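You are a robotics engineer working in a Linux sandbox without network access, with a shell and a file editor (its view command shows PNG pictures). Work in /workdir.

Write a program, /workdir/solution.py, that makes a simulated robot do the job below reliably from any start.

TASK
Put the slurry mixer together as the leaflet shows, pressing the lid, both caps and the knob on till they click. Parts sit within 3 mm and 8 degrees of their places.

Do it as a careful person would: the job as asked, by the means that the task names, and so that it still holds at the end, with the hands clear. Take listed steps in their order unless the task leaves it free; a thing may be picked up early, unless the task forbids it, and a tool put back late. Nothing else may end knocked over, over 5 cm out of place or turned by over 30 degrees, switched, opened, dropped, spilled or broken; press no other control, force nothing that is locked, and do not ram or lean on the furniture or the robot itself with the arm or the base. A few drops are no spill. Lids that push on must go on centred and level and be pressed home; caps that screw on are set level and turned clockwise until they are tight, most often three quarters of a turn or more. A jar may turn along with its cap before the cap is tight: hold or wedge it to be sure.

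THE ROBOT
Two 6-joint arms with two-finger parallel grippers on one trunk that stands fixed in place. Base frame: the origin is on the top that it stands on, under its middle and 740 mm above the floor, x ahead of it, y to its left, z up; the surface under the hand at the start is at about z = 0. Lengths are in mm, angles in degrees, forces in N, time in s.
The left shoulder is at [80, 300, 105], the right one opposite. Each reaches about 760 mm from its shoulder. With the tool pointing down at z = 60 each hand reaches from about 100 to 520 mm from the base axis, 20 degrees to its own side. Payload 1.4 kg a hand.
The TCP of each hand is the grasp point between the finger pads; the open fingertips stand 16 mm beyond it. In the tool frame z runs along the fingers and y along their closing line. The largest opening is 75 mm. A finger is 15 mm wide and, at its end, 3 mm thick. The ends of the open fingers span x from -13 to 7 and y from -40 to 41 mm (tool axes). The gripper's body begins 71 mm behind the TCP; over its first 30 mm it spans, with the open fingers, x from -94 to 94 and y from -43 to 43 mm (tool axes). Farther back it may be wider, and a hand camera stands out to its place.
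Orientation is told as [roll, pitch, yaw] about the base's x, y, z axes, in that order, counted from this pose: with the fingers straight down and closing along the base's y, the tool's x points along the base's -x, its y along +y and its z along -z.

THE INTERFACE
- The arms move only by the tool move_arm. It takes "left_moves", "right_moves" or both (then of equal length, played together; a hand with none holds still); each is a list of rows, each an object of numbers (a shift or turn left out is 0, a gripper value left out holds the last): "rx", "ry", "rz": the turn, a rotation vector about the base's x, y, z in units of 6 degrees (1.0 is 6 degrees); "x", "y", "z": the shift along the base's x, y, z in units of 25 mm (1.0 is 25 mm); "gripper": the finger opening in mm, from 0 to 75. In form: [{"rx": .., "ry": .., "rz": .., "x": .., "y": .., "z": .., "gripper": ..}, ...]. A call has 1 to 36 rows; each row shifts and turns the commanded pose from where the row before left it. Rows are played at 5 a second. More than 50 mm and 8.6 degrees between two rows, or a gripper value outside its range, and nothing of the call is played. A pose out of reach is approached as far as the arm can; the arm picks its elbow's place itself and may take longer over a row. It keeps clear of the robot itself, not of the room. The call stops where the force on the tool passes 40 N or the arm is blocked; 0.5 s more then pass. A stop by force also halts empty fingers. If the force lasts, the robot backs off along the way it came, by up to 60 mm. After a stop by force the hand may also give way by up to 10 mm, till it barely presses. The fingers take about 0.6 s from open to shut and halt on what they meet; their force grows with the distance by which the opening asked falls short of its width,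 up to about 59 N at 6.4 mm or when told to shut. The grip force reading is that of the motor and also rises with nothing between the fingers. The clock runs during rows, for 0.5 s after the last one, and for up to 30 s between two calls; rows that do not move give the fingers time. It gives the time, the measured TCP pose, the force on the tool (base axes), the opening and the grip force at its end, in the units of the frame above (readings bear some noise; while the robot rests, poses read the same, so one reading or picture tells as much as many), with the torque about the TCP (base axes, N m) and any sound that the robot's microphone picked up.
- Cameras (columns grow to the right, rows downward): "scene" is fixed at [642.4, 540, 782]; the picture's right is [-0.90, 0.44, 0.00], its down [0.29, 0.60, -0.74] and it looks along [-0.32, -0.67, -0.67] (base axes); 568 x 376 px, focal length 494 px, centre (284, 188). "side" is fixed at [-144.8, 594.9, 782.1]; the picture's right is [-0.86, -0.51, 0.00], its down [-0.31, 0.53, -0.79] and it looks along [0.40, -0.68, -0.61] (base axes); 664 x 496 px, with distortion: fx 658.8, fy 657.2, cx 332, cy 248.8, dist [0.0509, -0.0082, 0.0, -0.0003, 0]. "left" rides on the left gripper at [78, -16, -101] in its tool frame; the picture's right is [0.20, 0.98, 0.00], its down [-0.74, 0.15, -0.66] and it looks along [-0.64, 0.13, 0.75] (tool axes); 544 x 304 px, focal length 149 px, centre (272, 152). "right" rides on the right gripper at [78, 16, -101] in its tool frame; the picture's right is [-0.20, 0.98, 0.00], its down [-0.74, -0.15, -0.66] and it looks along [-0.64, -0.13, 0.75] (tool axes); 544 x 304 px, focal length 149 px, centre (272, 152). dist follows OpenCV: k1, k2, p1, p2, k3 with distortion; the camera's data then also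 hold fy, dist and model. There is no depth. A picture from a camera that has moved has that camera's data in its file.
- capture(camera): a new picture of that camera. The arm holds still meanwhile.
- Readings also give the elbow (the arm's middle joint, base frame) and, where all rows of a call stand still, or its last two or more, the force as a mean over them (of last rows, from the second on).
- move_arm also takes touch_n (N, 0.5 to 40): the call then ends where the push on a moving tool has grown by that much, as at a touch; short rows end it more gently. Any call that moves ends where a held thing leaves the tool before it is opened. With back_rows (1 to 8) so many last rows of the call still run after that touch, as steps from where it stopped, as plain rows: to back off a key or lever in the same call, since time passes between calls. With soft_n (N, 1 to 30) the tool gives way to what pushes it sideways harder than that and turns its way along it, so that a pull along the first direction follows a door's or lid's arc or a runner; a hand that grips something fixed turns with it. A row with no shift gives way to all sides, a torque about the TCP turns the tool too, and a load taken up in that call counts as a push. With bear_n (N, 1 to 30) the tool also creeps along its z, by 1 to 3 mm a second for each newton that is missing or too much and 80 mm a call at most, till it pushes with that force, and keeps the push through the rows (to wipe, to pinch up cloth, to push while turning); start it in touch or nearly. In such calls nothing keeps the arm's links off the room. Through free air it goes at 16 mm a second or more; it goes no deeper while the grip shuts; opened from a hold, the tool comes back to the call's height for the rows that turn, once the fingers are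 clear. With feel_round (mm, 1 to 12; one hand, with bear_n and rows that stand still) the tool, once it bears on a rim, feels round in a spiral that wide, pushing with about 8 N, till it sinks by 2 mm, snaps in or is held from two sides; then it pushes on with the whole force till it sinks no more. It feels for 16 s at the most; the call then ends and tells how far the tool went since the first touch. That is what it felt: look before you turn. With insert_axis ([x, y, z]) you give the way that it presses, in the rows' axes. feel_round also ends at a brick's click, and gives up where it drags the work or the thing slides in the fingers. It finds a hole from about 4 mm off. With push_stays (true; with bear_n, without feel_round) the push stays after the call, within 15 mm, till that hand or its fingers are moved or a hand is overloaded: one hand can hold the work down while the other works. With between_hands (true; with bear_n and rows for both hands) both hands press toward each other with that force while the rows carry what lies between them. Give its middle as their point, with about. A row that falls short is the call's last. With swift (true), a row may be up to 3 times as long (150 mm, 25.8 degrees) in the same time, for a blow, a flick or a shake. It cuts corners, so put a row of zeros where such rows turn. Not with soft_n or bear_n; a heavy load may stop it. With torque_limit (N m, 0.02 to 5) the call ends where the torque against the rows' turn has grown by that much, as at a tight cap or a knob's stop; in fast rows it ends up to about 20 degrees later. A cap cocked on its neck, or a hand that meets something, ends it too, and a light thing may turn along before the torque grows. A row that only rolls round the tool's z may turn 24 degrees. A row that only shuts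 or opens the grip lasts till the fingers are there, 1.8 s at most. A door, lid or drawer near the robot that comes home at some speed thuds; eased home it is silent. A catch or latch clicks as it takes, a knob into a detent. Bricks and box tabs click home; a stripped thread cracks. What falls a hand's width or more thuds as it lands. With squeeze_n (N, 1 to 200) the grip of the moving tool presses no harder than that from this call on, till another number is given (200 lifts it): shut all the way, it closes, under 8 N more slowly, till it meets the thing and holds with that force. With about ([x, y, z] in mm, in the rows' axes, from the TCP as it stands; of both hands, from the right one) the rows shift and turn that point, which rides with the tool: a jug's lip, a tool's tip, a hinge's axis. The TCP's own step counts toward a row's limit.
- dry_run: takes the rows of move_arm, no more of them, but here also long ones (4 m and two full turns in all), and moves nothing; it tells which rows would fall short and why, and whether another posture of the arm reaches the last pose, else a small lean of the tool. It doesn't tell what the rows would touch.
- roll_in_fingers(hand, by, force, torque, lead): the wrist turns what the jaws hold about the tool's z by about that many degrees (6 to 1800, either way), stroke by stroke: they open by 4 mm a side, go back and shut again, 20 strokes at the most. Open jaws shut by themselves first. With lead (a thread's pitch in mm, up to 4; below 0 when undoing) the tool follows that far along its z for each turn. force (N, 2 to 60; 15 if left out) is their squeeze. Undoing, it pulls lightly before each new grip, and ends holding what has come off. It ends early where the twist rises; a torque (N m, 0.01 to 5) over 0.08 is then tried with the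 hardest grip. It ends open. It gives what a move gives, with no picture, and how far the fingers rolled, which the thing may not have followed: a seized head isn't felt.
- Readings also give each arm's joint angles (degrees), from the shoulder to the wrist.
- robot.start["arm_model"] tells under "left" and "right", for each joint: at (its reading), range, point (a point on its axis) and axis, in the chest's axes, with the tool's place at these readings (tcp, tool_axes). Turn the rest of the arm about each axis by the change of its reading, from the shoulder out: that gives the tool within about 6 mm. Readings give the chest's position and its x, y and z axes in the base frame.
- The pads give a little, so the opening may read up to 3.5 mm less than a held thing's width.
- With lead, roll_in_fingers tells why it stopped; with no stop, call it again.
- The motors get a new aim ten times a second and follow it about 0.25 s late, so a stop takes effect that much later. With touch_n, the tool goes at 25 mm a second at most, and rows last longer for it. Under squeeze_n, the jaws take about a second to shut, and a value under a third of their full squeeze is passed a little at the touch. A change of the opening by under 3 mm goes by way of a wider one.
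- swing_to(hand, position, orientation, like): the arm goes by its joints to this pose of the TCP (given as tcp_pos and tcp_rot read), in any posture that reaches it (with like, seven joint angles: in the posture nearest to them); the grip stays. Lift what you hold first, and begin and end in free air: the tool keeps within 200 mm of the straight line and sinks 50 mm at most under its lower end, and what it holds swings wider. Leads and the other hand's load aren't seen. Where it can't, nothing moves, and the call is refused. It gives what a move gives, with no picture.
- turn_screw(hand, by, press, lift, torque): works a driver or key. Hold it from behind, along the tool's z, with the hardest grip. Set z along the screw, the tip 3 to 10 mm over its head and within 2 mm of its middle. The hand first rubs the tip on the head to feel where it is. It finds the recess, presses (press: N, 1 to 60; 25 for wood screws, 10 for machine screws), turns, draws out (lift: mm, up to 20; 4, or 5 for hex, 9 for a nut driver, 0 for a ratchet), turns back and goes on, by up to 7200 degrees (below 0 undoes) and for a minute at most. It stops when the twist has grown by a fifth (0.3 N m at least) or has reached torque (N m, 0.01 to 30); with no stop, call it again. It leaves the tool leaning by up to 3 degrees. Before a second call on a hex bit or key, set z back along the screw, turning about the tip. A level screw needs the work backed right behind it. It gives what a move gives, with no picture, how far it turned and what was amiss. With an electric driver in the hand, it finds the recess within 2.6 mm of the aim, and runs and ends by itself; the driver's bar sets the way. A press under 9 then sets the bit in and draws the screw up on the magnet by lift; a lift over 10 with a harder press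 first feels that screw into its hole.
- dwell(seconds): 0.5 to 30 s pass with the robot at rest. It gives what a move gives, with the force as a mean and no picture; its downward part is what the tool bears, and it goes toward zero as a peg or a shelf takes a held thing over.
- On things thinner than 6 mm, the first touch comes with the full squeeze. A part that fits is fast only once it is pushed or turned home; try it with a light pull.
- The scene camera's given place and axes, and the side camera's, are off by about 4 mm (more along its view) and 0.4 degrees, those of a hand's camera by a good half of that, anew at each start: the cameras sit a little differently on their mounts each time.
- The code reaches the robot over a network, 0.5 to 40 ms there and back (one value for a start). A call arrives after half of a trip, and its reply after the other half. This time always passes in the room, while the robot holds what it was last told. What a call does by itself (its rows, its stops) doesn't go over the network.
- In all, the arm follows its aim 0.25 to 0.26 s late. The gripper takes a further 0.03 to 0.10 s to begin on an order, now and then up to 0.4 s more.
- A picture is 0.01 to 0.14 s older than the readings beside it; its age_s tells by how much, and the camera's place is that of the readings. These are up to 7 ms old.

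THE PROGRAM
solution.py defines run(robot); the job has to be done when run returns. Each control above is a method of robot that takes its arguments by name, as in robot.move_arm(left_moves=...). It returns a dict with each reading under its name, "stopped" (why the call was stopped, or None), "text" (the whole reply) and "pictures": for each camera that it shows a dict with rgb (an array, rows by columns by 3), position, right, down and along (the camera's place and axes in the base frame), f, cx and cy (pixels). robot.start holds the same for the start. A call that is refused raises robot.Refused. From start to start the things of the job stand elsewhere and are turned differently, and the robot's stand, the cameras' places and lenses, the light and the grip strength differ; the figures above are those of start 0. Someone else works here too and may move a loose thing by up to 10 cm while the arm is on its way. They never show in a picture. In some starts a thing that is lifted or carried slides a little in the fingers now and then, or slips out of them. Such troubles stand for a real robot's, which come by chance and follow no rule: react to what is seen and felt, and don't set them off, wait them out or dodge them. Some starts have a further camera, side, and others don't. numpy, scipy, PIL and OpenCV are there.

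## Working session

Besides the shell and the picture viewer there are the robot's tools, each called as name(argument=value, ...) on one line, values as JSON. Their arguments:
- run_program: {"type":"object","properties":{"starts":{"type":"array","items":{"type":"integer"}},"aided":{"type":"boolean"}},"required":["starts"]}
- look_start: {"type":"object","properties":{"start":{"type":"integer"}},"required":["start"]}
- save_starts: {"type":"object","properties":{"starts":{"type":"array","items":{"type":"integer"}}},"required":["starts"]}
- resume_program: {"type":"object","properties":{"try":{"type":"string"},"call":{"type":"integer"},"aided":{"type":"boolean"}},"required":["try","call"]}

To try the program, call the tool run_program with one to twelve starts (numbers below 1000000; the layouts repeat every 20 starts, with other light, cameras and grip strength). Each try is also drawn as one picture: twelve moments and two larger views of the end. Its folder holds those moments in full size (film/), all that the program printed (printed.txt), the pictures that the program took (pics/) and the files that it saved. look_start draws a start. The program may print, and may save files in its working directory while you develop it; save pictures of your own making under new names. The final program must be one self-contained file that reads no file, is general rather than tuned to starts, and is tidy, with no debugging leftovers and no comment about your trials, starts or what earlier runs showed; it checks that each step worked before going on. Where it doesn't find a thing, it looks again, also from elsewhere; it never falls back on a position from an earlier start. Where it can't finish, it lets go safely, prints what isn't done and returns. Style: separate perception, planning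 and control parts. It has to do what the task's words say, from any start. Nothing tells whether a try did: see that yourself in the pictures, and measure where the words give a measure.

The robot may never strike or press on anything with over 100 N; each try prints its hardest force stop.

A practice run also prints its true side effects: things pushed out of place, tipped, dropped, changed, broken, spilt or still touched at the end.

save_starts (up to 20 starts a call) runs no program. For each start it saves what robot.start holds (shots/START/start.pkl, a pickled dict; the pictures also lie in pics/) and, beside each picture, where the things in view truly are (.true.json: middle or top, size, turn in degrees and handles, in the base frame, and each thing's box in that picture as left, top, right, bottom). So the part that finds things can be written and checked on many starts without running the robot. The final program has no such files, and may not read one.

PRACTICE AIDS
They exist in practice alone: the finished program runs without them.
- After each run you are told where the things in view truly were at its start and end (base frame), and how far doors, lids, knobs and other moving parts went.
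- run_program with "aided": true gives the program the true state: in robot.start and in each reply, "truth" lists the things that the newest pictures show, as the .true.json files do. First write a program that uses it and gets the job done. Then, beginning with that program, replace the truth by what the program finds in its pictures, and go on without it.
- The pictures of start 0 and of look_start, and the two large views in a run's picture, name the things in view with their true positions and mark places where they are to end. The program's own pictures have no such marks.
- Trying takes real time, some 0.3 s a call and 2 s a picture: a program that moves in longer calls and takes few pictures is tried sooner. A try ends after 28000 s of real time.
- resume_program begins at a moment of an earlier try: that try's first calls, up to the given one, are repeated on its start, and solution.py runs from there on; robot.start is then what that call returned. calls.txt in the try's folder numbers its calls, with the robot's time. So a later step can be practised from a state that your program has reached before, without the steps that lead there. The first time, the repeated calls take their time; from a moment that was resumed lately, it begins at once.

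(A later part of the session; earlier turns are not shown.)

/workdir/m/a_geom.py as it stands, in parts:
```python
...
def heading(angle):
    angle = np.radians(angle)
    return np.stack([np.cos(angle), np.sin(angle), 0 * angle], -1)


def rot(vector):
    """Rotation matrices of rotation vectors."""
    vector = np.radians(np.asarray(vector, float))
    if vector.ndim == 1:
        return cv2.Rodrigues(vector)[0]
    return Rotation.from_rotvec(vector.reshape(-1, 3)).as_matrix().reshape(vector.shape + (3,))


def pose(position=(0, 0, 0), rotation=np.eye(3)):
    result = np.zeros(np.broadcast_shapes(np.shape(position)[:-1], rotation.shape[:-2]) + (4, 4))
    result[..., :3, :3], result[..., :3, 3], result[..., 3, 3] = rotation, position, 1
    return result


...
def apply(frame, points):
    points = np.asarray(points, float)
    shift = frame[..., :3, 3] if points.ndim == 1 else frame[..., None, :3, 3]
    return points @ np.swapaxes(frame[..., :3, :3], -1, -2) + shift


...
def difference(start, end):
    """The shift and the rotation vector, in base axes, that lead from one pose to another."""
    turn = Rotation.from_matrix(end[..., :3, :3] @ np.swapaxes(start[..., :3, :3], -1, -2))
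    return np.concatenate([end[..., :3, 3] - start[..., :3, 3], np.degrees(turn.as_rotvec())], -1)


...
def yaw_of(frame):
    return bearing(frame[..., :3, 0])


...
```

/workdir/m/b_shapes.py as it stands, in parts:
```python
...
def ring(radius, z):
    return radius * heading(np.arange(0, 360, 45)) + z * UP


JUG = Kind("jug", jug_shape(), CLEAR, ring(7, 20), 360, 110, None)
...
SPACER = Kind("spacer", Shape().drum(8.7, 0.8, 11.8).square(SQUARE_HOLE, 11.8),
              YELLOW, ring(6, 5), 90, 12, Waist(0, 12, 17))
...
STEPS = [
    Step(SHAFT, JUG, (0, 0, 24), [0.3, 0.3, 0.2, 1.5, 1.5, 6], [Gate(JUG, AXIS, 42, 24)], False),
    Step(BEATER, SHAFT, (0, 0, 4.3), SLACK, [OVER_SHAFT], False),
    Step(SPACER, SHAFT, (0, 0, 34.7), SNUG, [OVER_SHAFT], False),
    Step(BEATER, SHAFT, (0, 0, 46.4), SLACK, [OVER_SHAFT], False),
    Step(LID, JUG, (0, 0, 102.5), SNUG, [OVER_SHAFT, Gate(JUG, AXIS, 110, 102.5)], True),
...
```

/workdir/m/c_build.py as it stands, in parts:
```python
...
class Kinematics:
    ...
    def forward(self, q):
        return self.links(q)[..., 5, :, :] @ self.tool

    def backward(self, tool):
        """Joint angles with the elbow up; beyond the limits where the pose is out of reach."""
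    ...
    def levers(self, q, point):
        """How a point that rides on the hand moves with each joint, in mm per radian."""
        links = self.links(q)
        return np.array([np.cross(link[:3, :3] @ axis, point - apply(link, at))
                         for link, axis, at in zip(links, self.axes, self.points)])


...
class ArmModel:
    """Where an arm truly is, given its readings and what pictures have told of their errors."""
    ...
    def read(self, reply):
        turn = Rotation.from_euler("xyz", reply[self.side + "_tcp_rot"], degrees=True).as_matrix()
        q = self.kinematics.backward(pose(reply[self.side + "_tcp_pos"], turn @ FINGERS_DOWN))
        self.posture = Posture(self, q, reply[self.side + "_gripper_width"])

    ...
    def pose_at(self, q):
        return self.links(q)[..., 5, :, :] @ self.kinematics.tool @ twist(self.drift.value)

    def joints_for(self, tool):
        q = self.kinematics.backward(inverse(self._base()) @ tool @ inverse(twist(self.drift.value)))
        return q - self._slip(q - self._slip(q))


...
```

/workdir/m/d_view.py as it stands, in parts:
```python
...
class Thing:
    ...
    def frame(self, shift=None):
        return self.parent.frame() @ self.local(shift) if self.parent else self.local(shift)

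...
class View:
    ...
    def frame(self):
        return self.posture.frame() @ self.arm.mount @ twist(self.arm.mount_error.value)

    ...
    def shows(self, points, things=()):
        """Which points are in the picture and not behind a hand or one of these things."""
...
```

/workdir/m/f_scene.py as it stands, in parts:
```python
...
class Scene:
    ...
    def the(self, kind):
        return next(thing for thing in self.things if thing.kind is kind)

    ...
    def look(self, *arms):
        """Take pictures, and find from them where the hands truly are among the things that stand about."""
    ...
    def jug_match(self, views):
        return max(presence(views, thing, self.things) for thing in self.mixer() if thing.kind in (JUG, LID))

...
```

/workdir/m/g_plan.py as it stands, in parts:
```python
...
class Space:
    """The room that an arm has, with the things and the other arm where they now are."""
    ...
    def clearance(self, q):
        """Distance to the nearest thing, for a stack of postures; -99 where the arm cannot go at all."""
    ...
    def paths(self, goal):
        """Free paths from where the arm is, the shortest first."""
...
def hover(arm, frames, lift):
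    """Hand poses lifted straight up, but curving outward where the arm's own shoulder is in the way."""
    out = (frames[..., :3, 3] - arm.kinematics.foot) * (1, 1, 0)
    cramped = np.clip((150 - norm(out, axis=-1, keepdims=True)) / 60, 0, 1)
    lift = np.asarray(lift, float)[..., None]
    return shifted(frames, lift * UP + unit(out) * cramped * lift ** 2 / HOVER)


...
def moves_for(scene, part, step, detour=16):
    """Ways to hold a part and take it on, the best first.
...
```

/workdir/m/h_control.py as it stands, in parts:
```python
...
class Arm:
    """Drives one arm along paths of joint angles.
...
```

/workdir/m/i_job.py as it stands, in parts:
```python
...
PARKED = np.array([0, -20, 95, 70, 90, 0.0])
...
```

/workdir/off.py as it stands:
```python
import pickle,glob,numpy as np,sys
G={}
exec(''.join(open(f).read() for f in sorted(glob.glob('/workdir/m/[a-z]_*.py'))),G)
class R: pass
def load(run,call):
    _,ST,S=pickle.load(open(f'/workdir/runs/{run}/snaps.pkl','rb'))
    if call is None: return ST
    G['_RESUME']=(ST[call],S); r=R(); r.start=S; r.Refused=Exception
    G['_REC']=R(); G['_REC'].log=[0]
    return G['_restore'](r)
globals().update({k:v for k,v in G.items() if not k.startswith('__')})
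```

View /workdir/v/a.png

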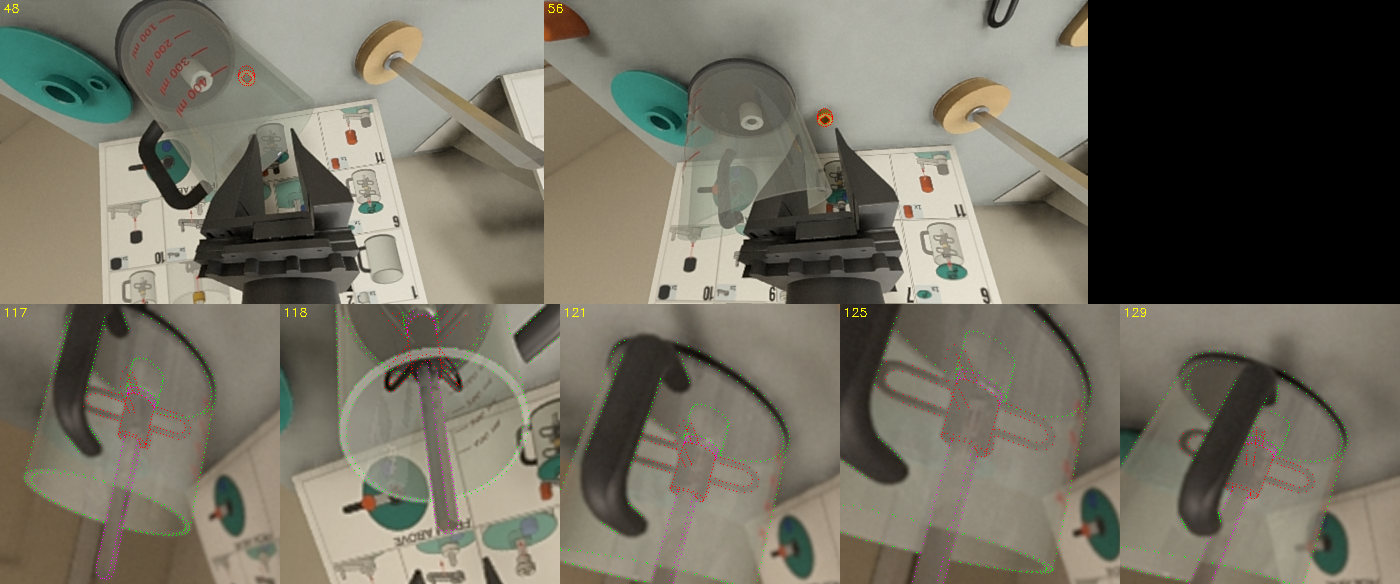

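```bash
cd /workdir && python3 - <<'E'
import pickle
L=pickle.load(open('runs/036_start166/log.pkl','rb'))
for i in (0,43,44,45,46,47,48,49,50,55,56):
    o=L[i][2]; print(i,L[i][0],o.get('time'),o.get('right_tcp_pos'),o.get('right_ft_force'),[(t['centre'],t['yaw'],t['tilt']) for t in o.get('truth',[]) if t['name']=='mixer jug'])
L=pickle.load(open('runs/036_start179/log.pkl','rb'))
for i in range(17,28):
    o=L[i][2]
    if L[i][0]=='move_arm': print(i,len(list(L[i][1].values())[0]),o.get('right_joint angles'))
E
cat > t1.py <<'E'
from off import *
job=load('036_start166',44); s=job.scene
print(s.the(JUG).position,yaw_of(s.the(JUG).frame()))
part=s.the(SPACER); mv=[m for m in moves_for(s,part,STEPS[2]) if not m.final]
sp=Space(s,s.right,[33],[part])
for m in mv[:6]:
    q=s.right.joints_for(hover(s.right,part.frame()@m.hold,[50,30,15,0])); print(round(m.score,1),q[-1].round(),sp.clearance(q).round(1))
q=s.right.joints_for(hover(s.right,part.frame()@mv[0].hold,50))
p=next(Space(s,s.right,[33]).paths(q)); print(np.c_[s.right.pose_at(p)[:,:3,3],Space(s,s.right,[33]).clearance(p)][::3].round())
E
timeout 300 python3 t1.py; cat runs/0{1,2,3}*/notes.txt | grep "refind" | awk '{print $3,$4}' | sed 's/ [0-9.]*$//' | sort | uniq -c
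```

```text
0 start 0.0 [399.7, -292.5, 122.9] [-0.3, 0.0, -0.2] [([372.0, -133.0, 55.0], -88.0, 0)]
43 capture None None None [([372.0, -133.0, 55.0], -88.0, 0)]
44 move_arm 108.4 [311.1, -300.1, 252.4] [0.8, -0.8, 0.5] [([372.0, -133.0, 55.0], -88.0, 0)]
45 dry_run None None None [([372.0, -133.0, 55.0], -88.0, 0)]
46 move_arm 143.8 [487.0, -87.2, 99.1] [-1.2, -0.3, 7.1] [([466.0, -138.0, 81.0], -66.0, 39)]
47 move_arm 148.0 [486.4, -89.6, 95.8] [6.0, 4.8, 19.9] [([466.0, -139.0, 81.0], -66.0, 39)]
48 capture None None None [([466.0, -139.0, 81.0], -66.0, 39)]
49 move_arm 152.9 [527.7, -113.4, 81.0] [8.3, -0.9, 21.2] [([483.0, -149.0, 77.0], -86.0, 50)]
50 move_arm 154.8 [534.3, -114.8, 86.3] [-0.8, -0.9, 3.8] [([484.0, -149.0, 77.0], -87.0, 51)]
55 move_arm 167.3 [461.2, -108.9, 67.0] [-6.5, -3.4, -1.2] [([472.0, -178.0, 70.0], -49.0, 26)]
56 capture None None None [([472.0, -178.0, 70.0], -49.0, 26)]
17 18 [-0.2, -20.2, 0.0, 95.1, 70.2, 89.8, -0.1]
18 13 [-9.8, -5.4, 0.0, 88.4, 83.7, 90.3, -0.1]
20 27 [-20.3, -4.7, 0.0, 87.7, 84.1, 89.8, -109.8]
22 16 [-19.7, 20.0, 0.0, 58.1, 82.5, 100.1, -70.1]
24 20 [5.0, 34.0, 0.0, 40.1, 80.0, 85.1, -90.0]
25 13 [5.0, 30.5, 0.0, 42.6, 80.7, 85.1, -90.0]
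27 17 [20.3, -1.9, 0.0, 84.4, 86.3, 99.9, -106.8]
[ 373.53 -115.9     0.  ] -88.8185700288577
21.2 [24. 49. 58. 67. 90. 18.] [34.2 25.  17.  11.4]
21.0 [24. 49. 58. 67. 90. 18.] [34.2 25.  17.  11.4]
20.6 [24. 49. 58. 67. 89. 11.] [32.5 24.8 16.4 11.1]
20.4 [24. 49. 58. 67. 89. 11.] [32.5 24.8 16.4 11.1]
20.1 [25. 49. 58. 67. 88.  4.] [32.5 23.3 16.4  9.1]
19.9 [25. 49. 58. 67. 88.  4.] [32.5 23.3 16.4  9.1]
[[ 309. -304.  252.   52.]
 [ 324. -295.  250.   55.]
 [ 340. -286.  247.   58.]
 [ 356. -276.  242.   60.]
 [ 371. -266.  235.   62.]
 [ 385. -254.  227.   64.]
 [ 399. -242.  218.   65.]
 [ 412. -229.  206.   67.]
 [ 425. -215.  194.   68.]
 [ 436. -200.  180.   68.]
 [ 445. -186.  164.   54.]
 [ 453. -171.  148.   43.]
 [ 460. -155.  130.   37.]
 [ 465. -140.  110.   35.]
 [ 469. -125.   90.   36.]
 [ 470. -110.   69.   34.]]
     55 beater
     51 bush
      5 crank
      1 jug
     56 knob
      9 lid
     23 shaft cap
     40 spacer
     50 spout cap
```

```bash
cd /workdir && python3 - <<'E'
import pickle
for r in ('036_start179','036_start177'):
  L=pickle.load(open(f'runs/{r}/log.pkl','rb'))
  for i in range(18,28):
    o=L[i][2]
    if L[i][0]=='move_arm': print(i,o['time'],len(list(L[i][1].values())[0]),o.get('right_joint angles'),o['right_tcp_pos'],o['right_ft_force'],o['right_wrist_torque'],o['right_gripper_width'])
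E
grep -H RESYNC runs/03[2456]*/notes.txt | grep -v "start166" | sed 's/  */ /g; s/runs.//; s/.notes.txt//' | cut -c1-150 | tail -40
```

```text
18 45.6 13 [-9.8, -5.4, 0.0, 88.4, 83.7, 90.3, -0.1] [299.8, -342.3, 213.0] [-1.1, -0.5, -1.8] [-0.03, -0.02, 0.01] 0.0
20 51.6 27 [-20.3, -4.7, 0.0, 87.7, 84.1, 89.8, -109.8] [329.5, -443.0, 226.7] [0.8, -0.1, 1.3] [0.02, -0.02, -0.04] 0.0
22 55.3 16 [-19.7, 20.0, 0.0, 58.1, 82.5, 100.1, -70.1] [413.0, -501.0, 240.1] [-1.1, 0.7, -0.8] [-0.05, -0.1, 0.0] 0.0
24 60.0 20 [5.0, 34.0, 0.0, 40.1, 80.0, 85.1, -90.0] [553.7, -286.6, 229.5] [5.5, 0.5, 3.3] [0.01, -0.29, 0.01] 0.0
25 63.1 13 [5.0, 30.5, 0.0, 42.6, 80.7, 85.1, -90.0] [539.3, -288.2, 242.8] [-9.1, -0.5, -8.4] [0.03, -0.53, -0.01] 0.0
27 65.8 17 [20.3, -1.9, 0.0, 84.4, 86.3, 99.9, -106.8] [369.4, -260.7, 236.8] [4.5, 2.3, 3.2] [0.12, -0.1, -0.03] 0.0
18 46.1 13 [-10.0, -5.2, 0.0, 88.2, 84.1, 90.6, 0.0] [298.9, -343.6, 213.0] [-0.6, -0.2, -0.4] [-0.04, 0.04, -0.02] 0.0
20 52.0 27 [-20.0, -5.1, 0.0, 88.0, 83.9, 89.8, -110.1] [329.6, -441.9, 226.8] [1.9, 0.2, 0.8] [0.04, 0.0, -0.03] 0.0
22 55.8 16 [-19.9, 19.7, 0.0, 58.3, 83.6, 100.0, -70.1] [407.8, -499.5, 239.5] [-0.2, 1.1, -0.7] [0.0, -0.02, 0.0] 0.0
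24 60.3 20 [4.9, 33.5, 0.0, 39.7, 84.7, 85.0, -90.2] [535.3, -288.6, 228.0] [4.6, 0.7, 3.2] [-0.01, 0.02, 0.0] 0.0
26 64.2 17 [20.0, -5.0, 0.0, 88.2, 83.8, 99.9, -112.0] [366.7, -261.8, 235.2] [1.7, 1.3, 1.1] [0.0, 0.01, 0.0] 0.0
035_start162:267 RESYNC right [ 0.19 1.15 -2.44 -0.06 -0.12 0.16] [-20. 19. 60. 84. 100. -70.]
035_start162:272 RESYNC right [ 1.09 -0.72 0.38 2.08 1.21 0.88] [ 19. -4. 88. 82. 99. -113.]
035_start162:275 RESYNC right [ 1.02 0.85 -0.56 -0.37 1.1 1.29] [ 24. -21. 101. 78. 89. -41.]
035_start164:228 RESYNC left [-0.15 0. 0.57 -1.61 -0.16 -0.02] [30. 40. 44. 72. 92. 5.]
035_start164:256 RESYNC left [-0.64 -0.12 -0.3 1.62 -0.06 -0.76] [ 1. -20. 95. 68. 90. 1.]
035_start167:240 RESYNC left [0.07 0.14 0.01 1.95 0.14 0.05] [ -0. -20. 95. 68. 90. -0.]
035_start167:258 RESYNC left [-0.61 -0.46 0.85 -3.32 -1.19 -0.61] [ 31. 44. 31. 82. 80. -22.]
035_start167:278 RESYNC left [-1.74 -0.08 -0.09 0.86 -1.55 -0.76] [ 2. -20. 95. 69. 92. 1.]
035_start167:360 RESYNC left [ 0.04 1.35 -2.99 -0.01 0.05 -0.18] [40. 44. 37. 73. 94. 4.]
035_start167:387 RESYNC left [-1.66 0.29 -0.21 2.11 -0.66 -1.4 ] [ 2. -20. 95. 68. 91. 1.]
035_start169:26 RESYNC right [ 0.2 0.12 -0.25 1.8 0.05 0.19] [ 20. -5. 88. 82. 100. -112.]
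035_start169:29 RESYNC right [ 0.67 0.65 -0.36 -1.02 1.69 0.89] [ 24. -21. 100. 79. 88. -41.]
035_start174:52 RESYNC right [-0.01 -0.46 -1.31 0.76 0.06 0.07] [27. 39. 66. 69. 91. 14.]
035_start174:56 RESYNC right [-0.51 1.24 1.04 -1.77 0.16 -0.83] [ 4. 1. 113. 58. 89. -8.]
035_start174:64 RESYNC right [ 0.58 0.59 -1.33 1.58 0.9 1.52] [ 37. 30. 56. 62. 108. 25.]
035_start175:182 RESYNC right [-0.02 -1.88 2.34 0.43 0.08 0.21] [ 5. 35. 39. 84. 85. -90.]
035_start175:185 RESYNC right [-0.81 1.01 -0.65 -2.7 -0.75 -1.33] [ 21. -6. 89. 87. 101. -111.]
035_start175:190 RESYNC right [-0.68 -2.7 4.98 -1.45 -1.14 -0.68] [11. 23. 53. 85. 91. 11.]
035_start175:195 RESYNC right [-1.14 -0.11 -0.36 -1.67 -1.1 -1.74] [ 59. -5. 88. 86. 96. -18.]
035_start175:198 RESYNC right [-0.57 -1.33 1.93 -0.33 -0.81 -0.06] [51. 29. 50. 70. 91. 60.]
035_start175:267 RESYNC right [ 0.08 -1.43 2.5 0.45 0.1 -0.06] [ 5. 34. 39. 84. 85. -90.]
035_start175:270 RESYNC right [-0.86 0.44 -1.49 -2.15 -0.75 -1.48] [ 21. -5. 89. 86. 101. -111.]
035_start175:273 RESYNC right [-1. -0.96 1.07 0.09 -1.84 -1.16] [ 26. -19. 99. 78. 92. -39.]
035_start175:305 RESYNC left [ 0.08 -1.3 2.48 -1.67 0.24 0.34] [ 31. 47. 36. 61. 74. -19.]
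035_start178:325 RESYNC left [-0.1 -0.12 2.67 -0.06 -0.2 0.02] [ 33. 42. 33. 76. 76. -34.]
035_start178:351 RESYNC left [ 2.46 0.68 -2.62 0.28 2.57 1.47] [ -2. -21. 98. 70. 87. -1.]
036_start165:247 RESYNC left [-0.02 0.68 -1.45 -0.34 0.03 -0.34] [47. 43. 35. 72. 98. 12.]
036_start165:336 RESYNC left [ 0.05 -0.55 1.73 0.64 -0.21 0.52] [ 48. 43. 37. 64. 102. 15.]
036_start165:363 RESYNC left [ 0.54 0.09 -1.25 0.36 0.24 0.36] [ -1. -20. 96. 70. 90. -0.]
036_start172:55 RESYNC right [-0.1 1.06 -1.81 0.55 -0.02 -0.05] [ 46. 40. 43. 64. 124. 45.]
036_start173:76 RESYNC right [-0.23 -0.05 -0.01 -1.73 0.44 0.31] [ 44. -13. 94. 58. 116. 26.]
036_start173:81 RESYNC right [-0.18 0.07 0.43 0.92 0.17 -1.67] [ 0. -20. 95. 69. 90. 2.]
036_start179:24 RESYNC right [ 0.02 -0.86 0.61 4.17 -0.02 -0.06] [ 5. 34. 40. 80. 85. -90.]
036_start182:156 RESYNC right [-0.12 -0.97 2.06 -1.25 -0.02 -0.06] [ 35. 34. 39. 85. 100. 105.]
036_start182:184 RESYNC right [-0.17 -1.28 2.08 -1.44 -0.16 -0.26] [ 28. 34. 39. 85. 104. 107.]
036_start182:211 RESYNC right [-0.02 -0.32 0.89 -1.72 -0.12 -0.15] [ 2. 33. 40. 86. 84. -92.]
036_start182:218 RESYNC right [-0.52 -1.42 2.31 -1.02 -1.32 -0.01] [ 4. 21. 56. 85. 92. 9.]
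036_start182:229 RESYNC right [-0.41 -0.1 0.01 1.61 -0.17 -0.58] [ 59. 10. 70. 82. 76. 111.]
036_start182:232 RESYNC right [ 1.48 -0.34 0.3 -0.33 0.68 0.69] [ 21. -5. 88. 84. 74. 112.]
036_start182:235 RESYNC right [-0.63 2.24 -2.21 0.56 -1.92 -0.03] [ 1. -22. 97. 69. 92. 0.]
```

```bash
cd /workdir && cat > t2.py <<'E'
from off import *
run,side,a,b=sys.argv[1],sys.argv[2],int(sys.argv[3]),int(sys.argv[4])
L=pickle.load(open(f'runs/{run}/log.pkl','rb'))
m=ArmModel(L[0][2],side); K=m.kinematics; aim=K.forward(m.q)
for i,(n,k,o) in enumerate(L):
    if n=='move_arm' and side+'_moves' in k:
        for r in k[side+'_moves']:
            s=np.array([r[x] for x in Arm.ROW_KEYS])*Arm.ROW_UNITS
            aim=pose(aim[:3,3]+s[:3],rot(s[3:])@aim[:3,:3])
        m.read(o)
        links=K.links(m.q); ax=np.array([l[:3,:3]@x for l,x in zip(links,K.axes)])
        tau=K.levers(m.q,K.forward(m.q)[:3,3])@o[side+'_ft_force']+1000*ax@o[side+'_wrist_torque']
        if a<=i<=b: print(i,m.q.round(),'cmd-q',(K.backward(aim)-m.q).round(1),'by torque',np.degrees(-tau/Arm.STIFFNESS).round(1),difference(K.forward(m.q),aim).round(1)[:3])
        if o['stopped']: aim=K.forward(m.q)
E
(python3 t2.py 036_start179 right 0 30; echo; python3 t2.py 036_start177 right 0 30; echo; python3 t2.py 035_start175 right 172 200) | sed 's/  */ /g'
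```

```text
3 [ 1. 8. 71. 77. 91. 1.] cmd-q [ 0.1 -0.6 0.2 -0.5 -0. 0.1] by torque [ 0.1 0.3 0.9 5.1 -0.6 0.2] [0.3 0.6 2.6]
4 [ -0. -20. 95. 70. 90. -0.] cmd-q [ 0.2 -0.1 -0.1 -0.3 0.3 0.2] by torque [-0.1 0.1 0.5 2.9 0.4 -0.3] [1.1 0.2 1.3]
18 [-10. -5. 88. 84. 90. -0.] cmd-q [-0.2 0.1 -0.4 0.1 -0.3 0.1] by torque [ 0.1 -0.2 -0.4 -1.4 -0.8 0.3] [ 0.8 -0.1 1.4]
20 [ -20. -5. 88. 84. 90. -110.] cmd-q [ 0.2 -0.3 0.1 -0.1 0.2 -0.2] by torque [-0. 0.2 0.4 1.6 0. 0. ] [0. 0.7 1.5]
22 [-20. 20. 58. 82. 100. -70.] cmd-q [-0.2 -0.1 -0.3 1.5 -0.1 0.1] by torque [-0. -0. -0.2 -1.3 0.3 -0.5] [-5.9 0.6 0.3]
24 [ 5. 34. 40. 80. 85. -90.] cmd-q [ 0. -1. 0.5 4.1 -0. -0.1] by torque [-0.1 0.8 1.4 10.6 -0.1 1.9] [-18.6 -1.2 -1.6]
25 [ 5. 31. 43. 81. 85. -90.] cmd-q [ 0.1 1.5 -0.8 7.1 -0.2 -0.1] by torque [ 0.1 -1.5 -2.2 -13.5 0.8 -2.8] [-23.1 -1. -18.6]
27 [ 20. -2. 84. 86. 100. -107.] cmd-q [ 1.9 -3.8 4.2 1.6 1.8 -2.1] by torque [-0.4 0.3 1.2 8.3 0.1 1. ] [-21.6 -2.5 -2.5]

3 [ 1. 7. 72. 77. 91. 1.] cmd-q [-0.1 -0.3 -0. 0.2 -0.2 -0.1] by torque [ 0.2 0.2 0.2 0.5 -0.7 0.1] [-1.5 -0.1 1.7]
4 [ 0. -20. 95. 70. 90. 0.] cmd-q [-0.2 -0.2 -0. -0.1 -0.1 -0. ] by torque [ 0.1 -0.1 0. 0.8 -0.1 0.2] [-0.1 -0.8 0.8]
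18 [-10. -5. 88. 84. 91. 0.] cmd-q [-0.1 0. -0.3 -0. -0.7 -0.1] by torque [ 0.1 -0. -0.2 -1. -0.6 0. ] [1.2 1.4 1.4]
20 [ -20. -5. 88. 84. 90. -110.] cmd-q [ 0.1 -0.1 -0.1 0.1 0.1 0.1] by torque [-0.2 0. 0.3 2.5 0.9 0.3] [-0.4 -0. 1.1]
22 [-20. 20. 58. 84. 100. -70.] cmd-q [-0.2 0.1 -0.4 0.5 -0.1 0.1] by torque [-0.2 -0.1 -0.2 -0.8 1.1 -0.3] [-1.1 -0.6 0.7]
24 [ 5. 33. 40. 85. 85. -90.] cmd-q [ 0.1 -0.6 1.1 -0.7 -0. 0.1] by torque [-0.2 0.6 1. 7.6 0. 1.4] [-0.5 0.8 -0.5]
26 [ 20. -5. 88. 84. 100. -112.] cmd-q [ 0.1 -0.3 -0.2 0.2 0.1 0.1] by torque [-0.2 0. 0.4 3. 0.4 0.6] [-0.9 -0.2 2.1]
28 [ 25. -20. 100. 78. 90. -40.] cmd-q [ 0.1 0. -0.3 0.2 0. 0.2] by torque [ 0. -0.1 -0.4 -1.7 0.2 -0.1] [-0.3 0.3 1.3]
30 [10. 20. 58. 84. 90. 10.] cmd-q [-0.1 0.2 -0.5 0. -0.4 0.1] by torque [ 0.1 -0.1 -0.3 -1.8 -0.6 0.2] [1.1 1.1 1.3]

172 [ 64. 16. 93. 50. 109. 43.] cmd-q [ 0.2 -0. -0.2 0. -0. -0. ] by torque [-0.1 0. -0.2 -1.6 0.3 0.1] [-1.1 1.2 0.8]
173 [ 64. 16. 87. 56. 109. 43.] cmd-q [ 0.1 -0.3 -0.2 0. 0. -0. ] by torque [-0.2 0.1 0.4 2.7 0.7 -0.4] [-0.3 1. 2.9]
175 [ 0. -20. 95. 70. 90. -0.] cmd-q [-0.2 0. -0.3 -0.1 0.1 0. ] by torque [-0. -0.1 -0.1 -0.1 -0.1 0.1] [ 0.8 -0.8 1.5]
176 [-10. -5. 88. 84. 90. -0.] cmd-q [-0.2 -0.3 0.2 -0.2 0.3 0.5] by torque [-0. -0.2 -0.6 -2.7 -0. 0.1] [-0.4 -1. 0.4]
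178 [ -20. -5. 88. 84. 90. -110.] cmd-q [ 0.1 -0.2 -0.4 -0.2 -0.1 -0.1] by torque [-0.2 -0.1 0.1 1.4 0.3 0.3] [1.9 0.2 3.2]
180 [-20. 20. 58. 83. 100. -70.] cmd-q [-0.1 0.2 -0.4 1. -0. 0.1] by torque [ 0.1 -0. 0. 0.4 -0.1 -0. ] [-2.8 0.4 -0.5]
182 [ 5. 35. 39. 84. 85. -90.] cmd-q [-0. -2. 2.1 0.4 0. 0.2] by torque [-0.3 1.1 1.7 12.9 0.1 2.5] [-9.5 -1.3 3.4]
183 [ 5. 31. 44. 84. 85. -90.] cmd-q [-0. -0.1 -0.8 0.7 0.1 0.2] by torque [ 0.3 -0.7 -0.8 -4.4 -0.3 -0.9] [-1.9 -0.5 4.2]
185 [ 21. -6. 89. 87. 101. -111.] cmd-q [-0.1 -0.2 -0.4 -1.2 -0.2 -0.1] by torque [ 0.1 -0.2 -0.3 -1. -0. -0.1] [4.6 2.1 3.7]
186 [ 20. -5. 87. 83. 100. -112.] cmd-q [-0.1 -0.5 0.6 -0.4 0.2 0. ] by torque [-0.2 0.2 0.7 3.4 -0.4 0.9] [-0.7 -1.2 0.4]
188 [ 26. -19. 99. 77. 92. -39.] cmd-q [ 0. -0.4 -0.1 -0.1 0.2 0.1] by torque [ 0.1 0. 0.3 1.2 -0.8 0.3] [-0.1 -0.4 1.8]
190 [11. 23. 53. 85. 91. 11.] cmd-q [-0.1 -0.5 0.7 1. 0.3 0.1] by torque [-0.2 -0.2 -0.5 -2.7 0.7 -0.1] [-6.5 -2.3 -0.7]
191 [10. 20. 59. 85. 90. 10.] cmd-q [-0.1 -0.3 -0.3 -0. -0.1 0. ] by torque [-0.2 -0.5 -1.1 -6.6 0.1 0.1] [ 0.1 -0.3 3.1]
193 [ 36. 24. 54. 84. 81. -29.] cmd-q [-0.1 -0.4 0.3 0.1 -0. -0.2] by torque [ 0.2 0.1 0.2 1.3 -1. 0.3] [-1.1 -1.6 1. ]
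195 [ 59. -5. 88. 86. 96. -18.] cmd-q [ 0.3 -0.3 0.1 -0.9 0.1 -0.1] by torque [ 0. -0.1 -0. 0.6 0.1 0. ] [0.8 3.2 0.8]
196 [ 58. -5. 88. 84. 95. -20.] cmd-q [ 0. -0.3 0.4 -0.5 0.3 0.2] by torque [-0.1 0.1 0.5 3.3 0.2 0.2] [ 0.6 -0.1 -0.2]
198 [51. 29. 50. 70. 91. 60.] cmd-q [-0. -0.7 0.6 -0. 0.3 0.1] by torque [ 0. -0.2 -0.2 -0.7 -0.2 0.5] [-0.7 -2.5 2.1]
199 [50. 28. 53. 70. 91. 60.] cmd-q [-0.3 -0.5 -0.1 -0. -0.2 0.1] by torque [-0.2 0.5 1.1 7.6 0.8 -1.6] [ 1. -1.4 4.7]
```

```bash
cd /workdir && cat > t3.py <<'E'
from off import *
for f in sorted(sum([glob.glob(f'runs/{p}*/log.pkl') for p in sys.argv[1:]],[])):
  L=pickle.load(open(f,'rb')); line=f.split('/')[1]
  for side in ('left','right'):
    m=ArmModel(L[0][2],side); K=m.kinematics; aim=K.forward(m.q); out=[]; ev=False
    for i,(n,k,o) in enumerate(L):
      if n=='move_arm' and 'refused' not in o:
        for r in k.get(side+'_moves',[]):
            s=np.array([r[x] for x in Arm.ROW_KEYS])*Arm.ROW_UNITS
            aim=pose(aim[:3,3]+s[:3],rot(s[3:])@aim[:3,:3])
        m.read(o)
        if side+'_moves' in k:
          if abs(m.q-PARKED).max()<3: out.append(abs(K.backward(aim)-m.q).max())
          if o['stopped'] or 'out of reach' in o['text']: aim=K.forward(m.q); out.append('S' if o['stopped'] else 'R')
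        elif o['stopped']: out.append('s')
    big=max(x for x in out if not isinstance(x,str))
    line+=f' {side[0]} {big:.1f}'+(' ['+' '.join(x if isinstance(x,str) else '%.1f'%x for x in out)+']' if big>1.1 else '')+''.join(x for x in out if isinstance(x,str))
  print(line)
E
timeout 570 python3 t3.py 034 035 036
```

```text
034_start5215 l 0.8 r 0.4
034_start7700 l 0.6 r 0.5
034_start7701 l 0.7 r 0.5
035_start160 l 0.6 r 0.9
035_start161 l 0.9 r 0.4
035_start162 l 0.7s r 2.1 [0.2 0.4 0.8 S 1.3 2.1 1.7]S
035_start163 l 0.7 r 0.3
035_start164 l 0.5 r 0.5
035_start167 l 1.9 [0.5 0.9 0.8 0.4 0.5 0.3 1.9 0.6 0.7 0.3 0.2 0.4 0.5 1.0 0.2] r 1.4 [0.4 0.3 1.4]
035_start169 l 0.6 r 0.6
035_start174 l 0.6 r 0.4
035_start175 l 0.8s r 0.7S
035_start178 l 0.8 r 0.6
036_start165 l 0.7 r 0.8
036_start166 l 0.6sssssss r 1.1SSSSSSS
036_start168 l 0.8 r 0.8
036_start170 l 0.6 r 0.5
036_start171 l 0.6 r 2.5 [0.2 0.2 R 2.5]R
036_start172 l 0.5 r 0.5
036_start173 l 0.9 r 0.5
036_start176 l 0.7 r 0.6
036_start177 l 0.6 r 0.5
036_start179 l 0.9 r 0.3R
036_start182 l 0.7 r 0.5
036_start187 l 1.9 [0.4 0.5 0.5 0.3 0.3 0.3 1.9 0.6 0.5 0.7 0.5 0.2] r 0.4
```

```bash
cd /workdir && cat > t4.py <<'E'
from off import *
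import re
for f in sorted(sum([glob.glob(f'runs/{p}*/log.pkl') for p in sys.argv[1:]],[])):
  run=f.split('/')[1]; L=pickle.load(open(f,'rb')); line=run
  for c,st in load(run,None).items():
    job=load(run,c); s=job.scene
    i=next(i for i in range(c+1,len(L)) if L[i][0]=='capture')
    s.right.read(next(L[j][2] for j in range(i,0,-1) if L[j][0]=='move_arm'))
    s.robot.capture=lambda camera:L[i][2]
    v=s.look(s.right); jug=s.the(JUG)
    sh=v[0].shows(apply(jug.frame(),ring(47,1))).mean()
    if sh>=0.5:
        m=s.jug_match(v); null=[]
        for a in range(0,360,90):
            jug.shift.value[:2]+=40*heading(a)[:2]; null.append(s.jug_match(v)); jug.shift.value[:2]-=40*heading(a)[:2]
        line+=f' {st["done"]}:{sh:.1f}/{m:.2f}/{max(null):.2f}'.replace('0.','.')
  print(line,flush=True)
E
(timeout 570 python3 t4.py 035 > o1.txt &  timeout 570 python3 t4.py 036 > o2.txt; wait); cat o1.txt o2.txt; cat runs/03[2456]*/notes.txt | grep " sits " | sed 's/\[ */[/' | awk '{gsub(/\[/,"",$5); print $3,$5}' | sort -k1,1 -k2,2n | awk '{a[$1]=a[$1]" "$2} END{for(k in a) print k, substr(a[k],1,70)}'
```

```text
035_start160 4:.8/.41/.07 7:.5/.53/.04
035_start161 0:.5/.60/.03 1:.6/.57/.15 2:1.0/.43/.03 3:1.0/.46/.02 4:1.0/.45/.07 5:1.0/.73/.51 9:1.0/.51/.09
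035_start162 1:1.0/.48/.08 4:.8/.31/.06 6:1.0/.58/.35 8:.6/.46/.13
035_start163 1:1.0/.45/.03 2:.6/.58/.19 4:.8/.36/.16 5:.9/.62/.34 6:.8/.57/.34 7:1.0/.53/.27 9:.9/.60/.48
035_start164 0:.6/.47/.05 2:.5/.68/.17 3:.9/.37/.12 4:1.0/.42/.06 6:1.0/.72/.48 7:1.0/.70/.11 8:1.0/.44/.09 9:.9/.59/.31
035_start167 1:1.0/.52/.06 4:.8/.55/.05 6:.5/.49/.05 8:1.0/.64/.43 9:.5/.55/.20
035_start169 1:1.0/.47/.02 2:.9/.46/.05 3:1.0/.37/-.00 4:.5/.47/.08 6:.6/.50/.46 7:1.0/.62/.22 8:1.0/.68/.52 9:1.0/.58/.40
035_start174 0:.5/.51/.06 2:.6/.54/.05 3:1.0/.40/.04 5:.9/.53/.48 6:.5/.57/.14 7:.9/.52/.38 8:1.0/.60/.38 9:.5/.55/.09
035_start175 2:1.0/.37/.06 3:1.0/.44/.06 4:.9/.38/.13 5:1.0/.73/.39 6:.9/.51/.47 7:1.0/.74/.15 8:.9/.54/.19 9:1.0/.58/.40
035_start178 1:.5/.47/.12 2:1.0/.32/.03 5:.9/.30/.46 9:1.0/.55/.42
036_start165 1:.5/.46/-.00 2:1.0/.33/.03 3:1.0/.36/.01 5:1.0/.65/.37 6:1.0/.66/.53 8:1.0/.53/.52 9:1.0/.38/.24
036_start166
036_start168 1:.9/.43/.15 3:.5/.51/.22 4:1.0/.35/.06 5:.6/.53/.13 6:1.0/.60/.32 7:.5/.56/.22 8:.8/.46/.10
036_start170 1:.6/.43/.02 2:.5/.42/.12 3:.9/.41/.04 5:1.0/.52/.16 6:.9/.61/.13 8:.8/.64/.14 9:1.0/.61/.32
036_start171 3:1.0/.40/.07 4:1.0/.43/.15 5:.5/.72/.16 6:.6/.42/.54 7:.8/.66/.32 8:.5/.52/.19 9:1.0/.58/.40
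036_start172 1:1.0/.41/.06 2:1.0/.43/.06 5:1.0/.57/.32 6:.8/.61/.24 7:1.0/.56/.37
036_start173 1:1.0/.48/.05 2:.8/.46/.19 5:1.0/.72/.34 7:1.0/.67/.50 8:1.0/.46/.16 9:1.0/.62/.50
036_start176 1:1.0/.48/.06 2:.9/.62/.07 8:1.0/.58/.37 9:1.0/.64/.53
036_start177 1:1.0/.53/.11 2:.5/.39/.12 3:1.0/.46/.02 5:.5/.31/.13 8:.8/.35/.23 9:1.0/.55/.30
036_start179
036_start182 1:.8/.41/.15
036_start187 3:1.0/.50/.07 4:.9/.52/.09 5:.5/.63/.23 8:1.0/.56/.50 9:.6/.52/.34
spacer  0.4 0.4 0.41 0.42 0.44 0.44 0.47 0.53 0.55 0.57 0.58 0.59 0.59 0.59 0
shaft  0.37 0.38 0.39 0.43 0.44 0.44 0.45 0.48 0.48 0.48 0.49 0.5 0.5 0.51 0
bush  0.44 0.55 0.58 0.59 0.59 0.63 0.64 0.64 0.64 0.64 0.65 0.65 0.66 0.66
spout  0.49
knob  0.74
crank  0.23 0.34 0.36 0.36 0.36 0.37 0.38 0.38 0.38 0.42 0.42 0.42 0.42 0.43
beater  0.06 0.07 0.07 0.08 0.13 0.22 0.22 0.24 0.25 0.27 0.28 0.29 0.29 0.29
```

```bash
cd /workdir && grep -l "out of reach, appr" runs/*/notes.txt | sed 's/runs.//; s/.notes.txt//' | tr '\n' ' '; echo; sed "s/if o\['stopped'\] or 'out of reach' in o\['text'\]: aim=K.forward(m.q);/if o['stopped'] or 'out of reach' in o['text']: aim=K.forward(m.q) if o['stopped'] else aim;/" t3.py > t3b.py; R=$(grep -l "out of reach, appr" runs/0[23]*/notes.txt | sed 's/runs.//; s/.notes.txt//' | tail -4); (timeout 500 python3 t3.py $R > o1.txt & timeout 500 python3 t3b.py $R > o2.txt; wait); cut -c1-200 o1.txt o2.txt; grep -h "out of reach, appr" runs/0[23]*/notes.txt | cut -c1-260 | tail -5
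```

```text
018_start2 018_start3 018_start7 019_start7 023_start8 026_start13 026_start7 030_start113 036_start171 036_start179 
026_start7 l 1.7 [0.5 0.7 0.3 0.3 0.3 1.7 0.3] r 2.6 [0.5 0.2 0.4 0.3 0.3 0.4 R 2.2 2.3 1.7 R 2.1 1.5 2.4 R 2.6 2.0 R 2.3 1.6 R 2.2 1.6 R 2.3 1.8 1.6 1.8]RRRRRR
030_start113 l 0.9 r 1.2 [0.5 0.3 R 1.2]R
036_start171 l 0.6 r 2.5 [0.2 0.2 R 2.5]R
036_start179 l 0.9 r 0.3R
026_start7 l 1.7 [0.5 0.7 0.3 0.3 0.3 1.7 0.3] r 39.0 [0.5 0.2 0.4 0.3 0.3 0.4 R 6.8 6.9 7.6 R 13.8 14.2 13.5 R 20.0 20.6 R 26.9 27.6 R 32.7 33.1 R 38.3 38.7 39.0 38.7]RRRRRR
030_start113 l 0.9 r 23.9 [0.5 0.3 R 23.9]R
036_start171 l 0.6 r 2.9 [0.2 0.2 R 2.9]R
036_start179 l 0.9 r 0.3R
566 TEXT right hand out of reach, approached as far as the arm can: row 5 (row 5: the arm would meet the robot's body; short by 5.0 mm and 0.0 degrees)
620 TEXT right hand out of reach, approached as far as the arm can: row 4 (row 4: the arm would meet the robot's body; short by 5.0 mm and 0.0 degrees)
76 TEXT right hand out of reach, approached as far as the arm can: row 31 (row 31: joint 4 at its end (1 is at the shoulder); short by 9.0 mm and 1.0 degrees)
350 TEXT right hand out of reach, approached as far as the arm can: row 7 (row 7: the arm would meet the robot's body; short by 5.0 mm and 1.0 degrees)
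27 TEXT right hand out of reach, approached as far as the arm can: row 11 (row 11: joint 4 at its end (1 is at the shoulder); short by 11.0 mm and 3.0 degrees)
```

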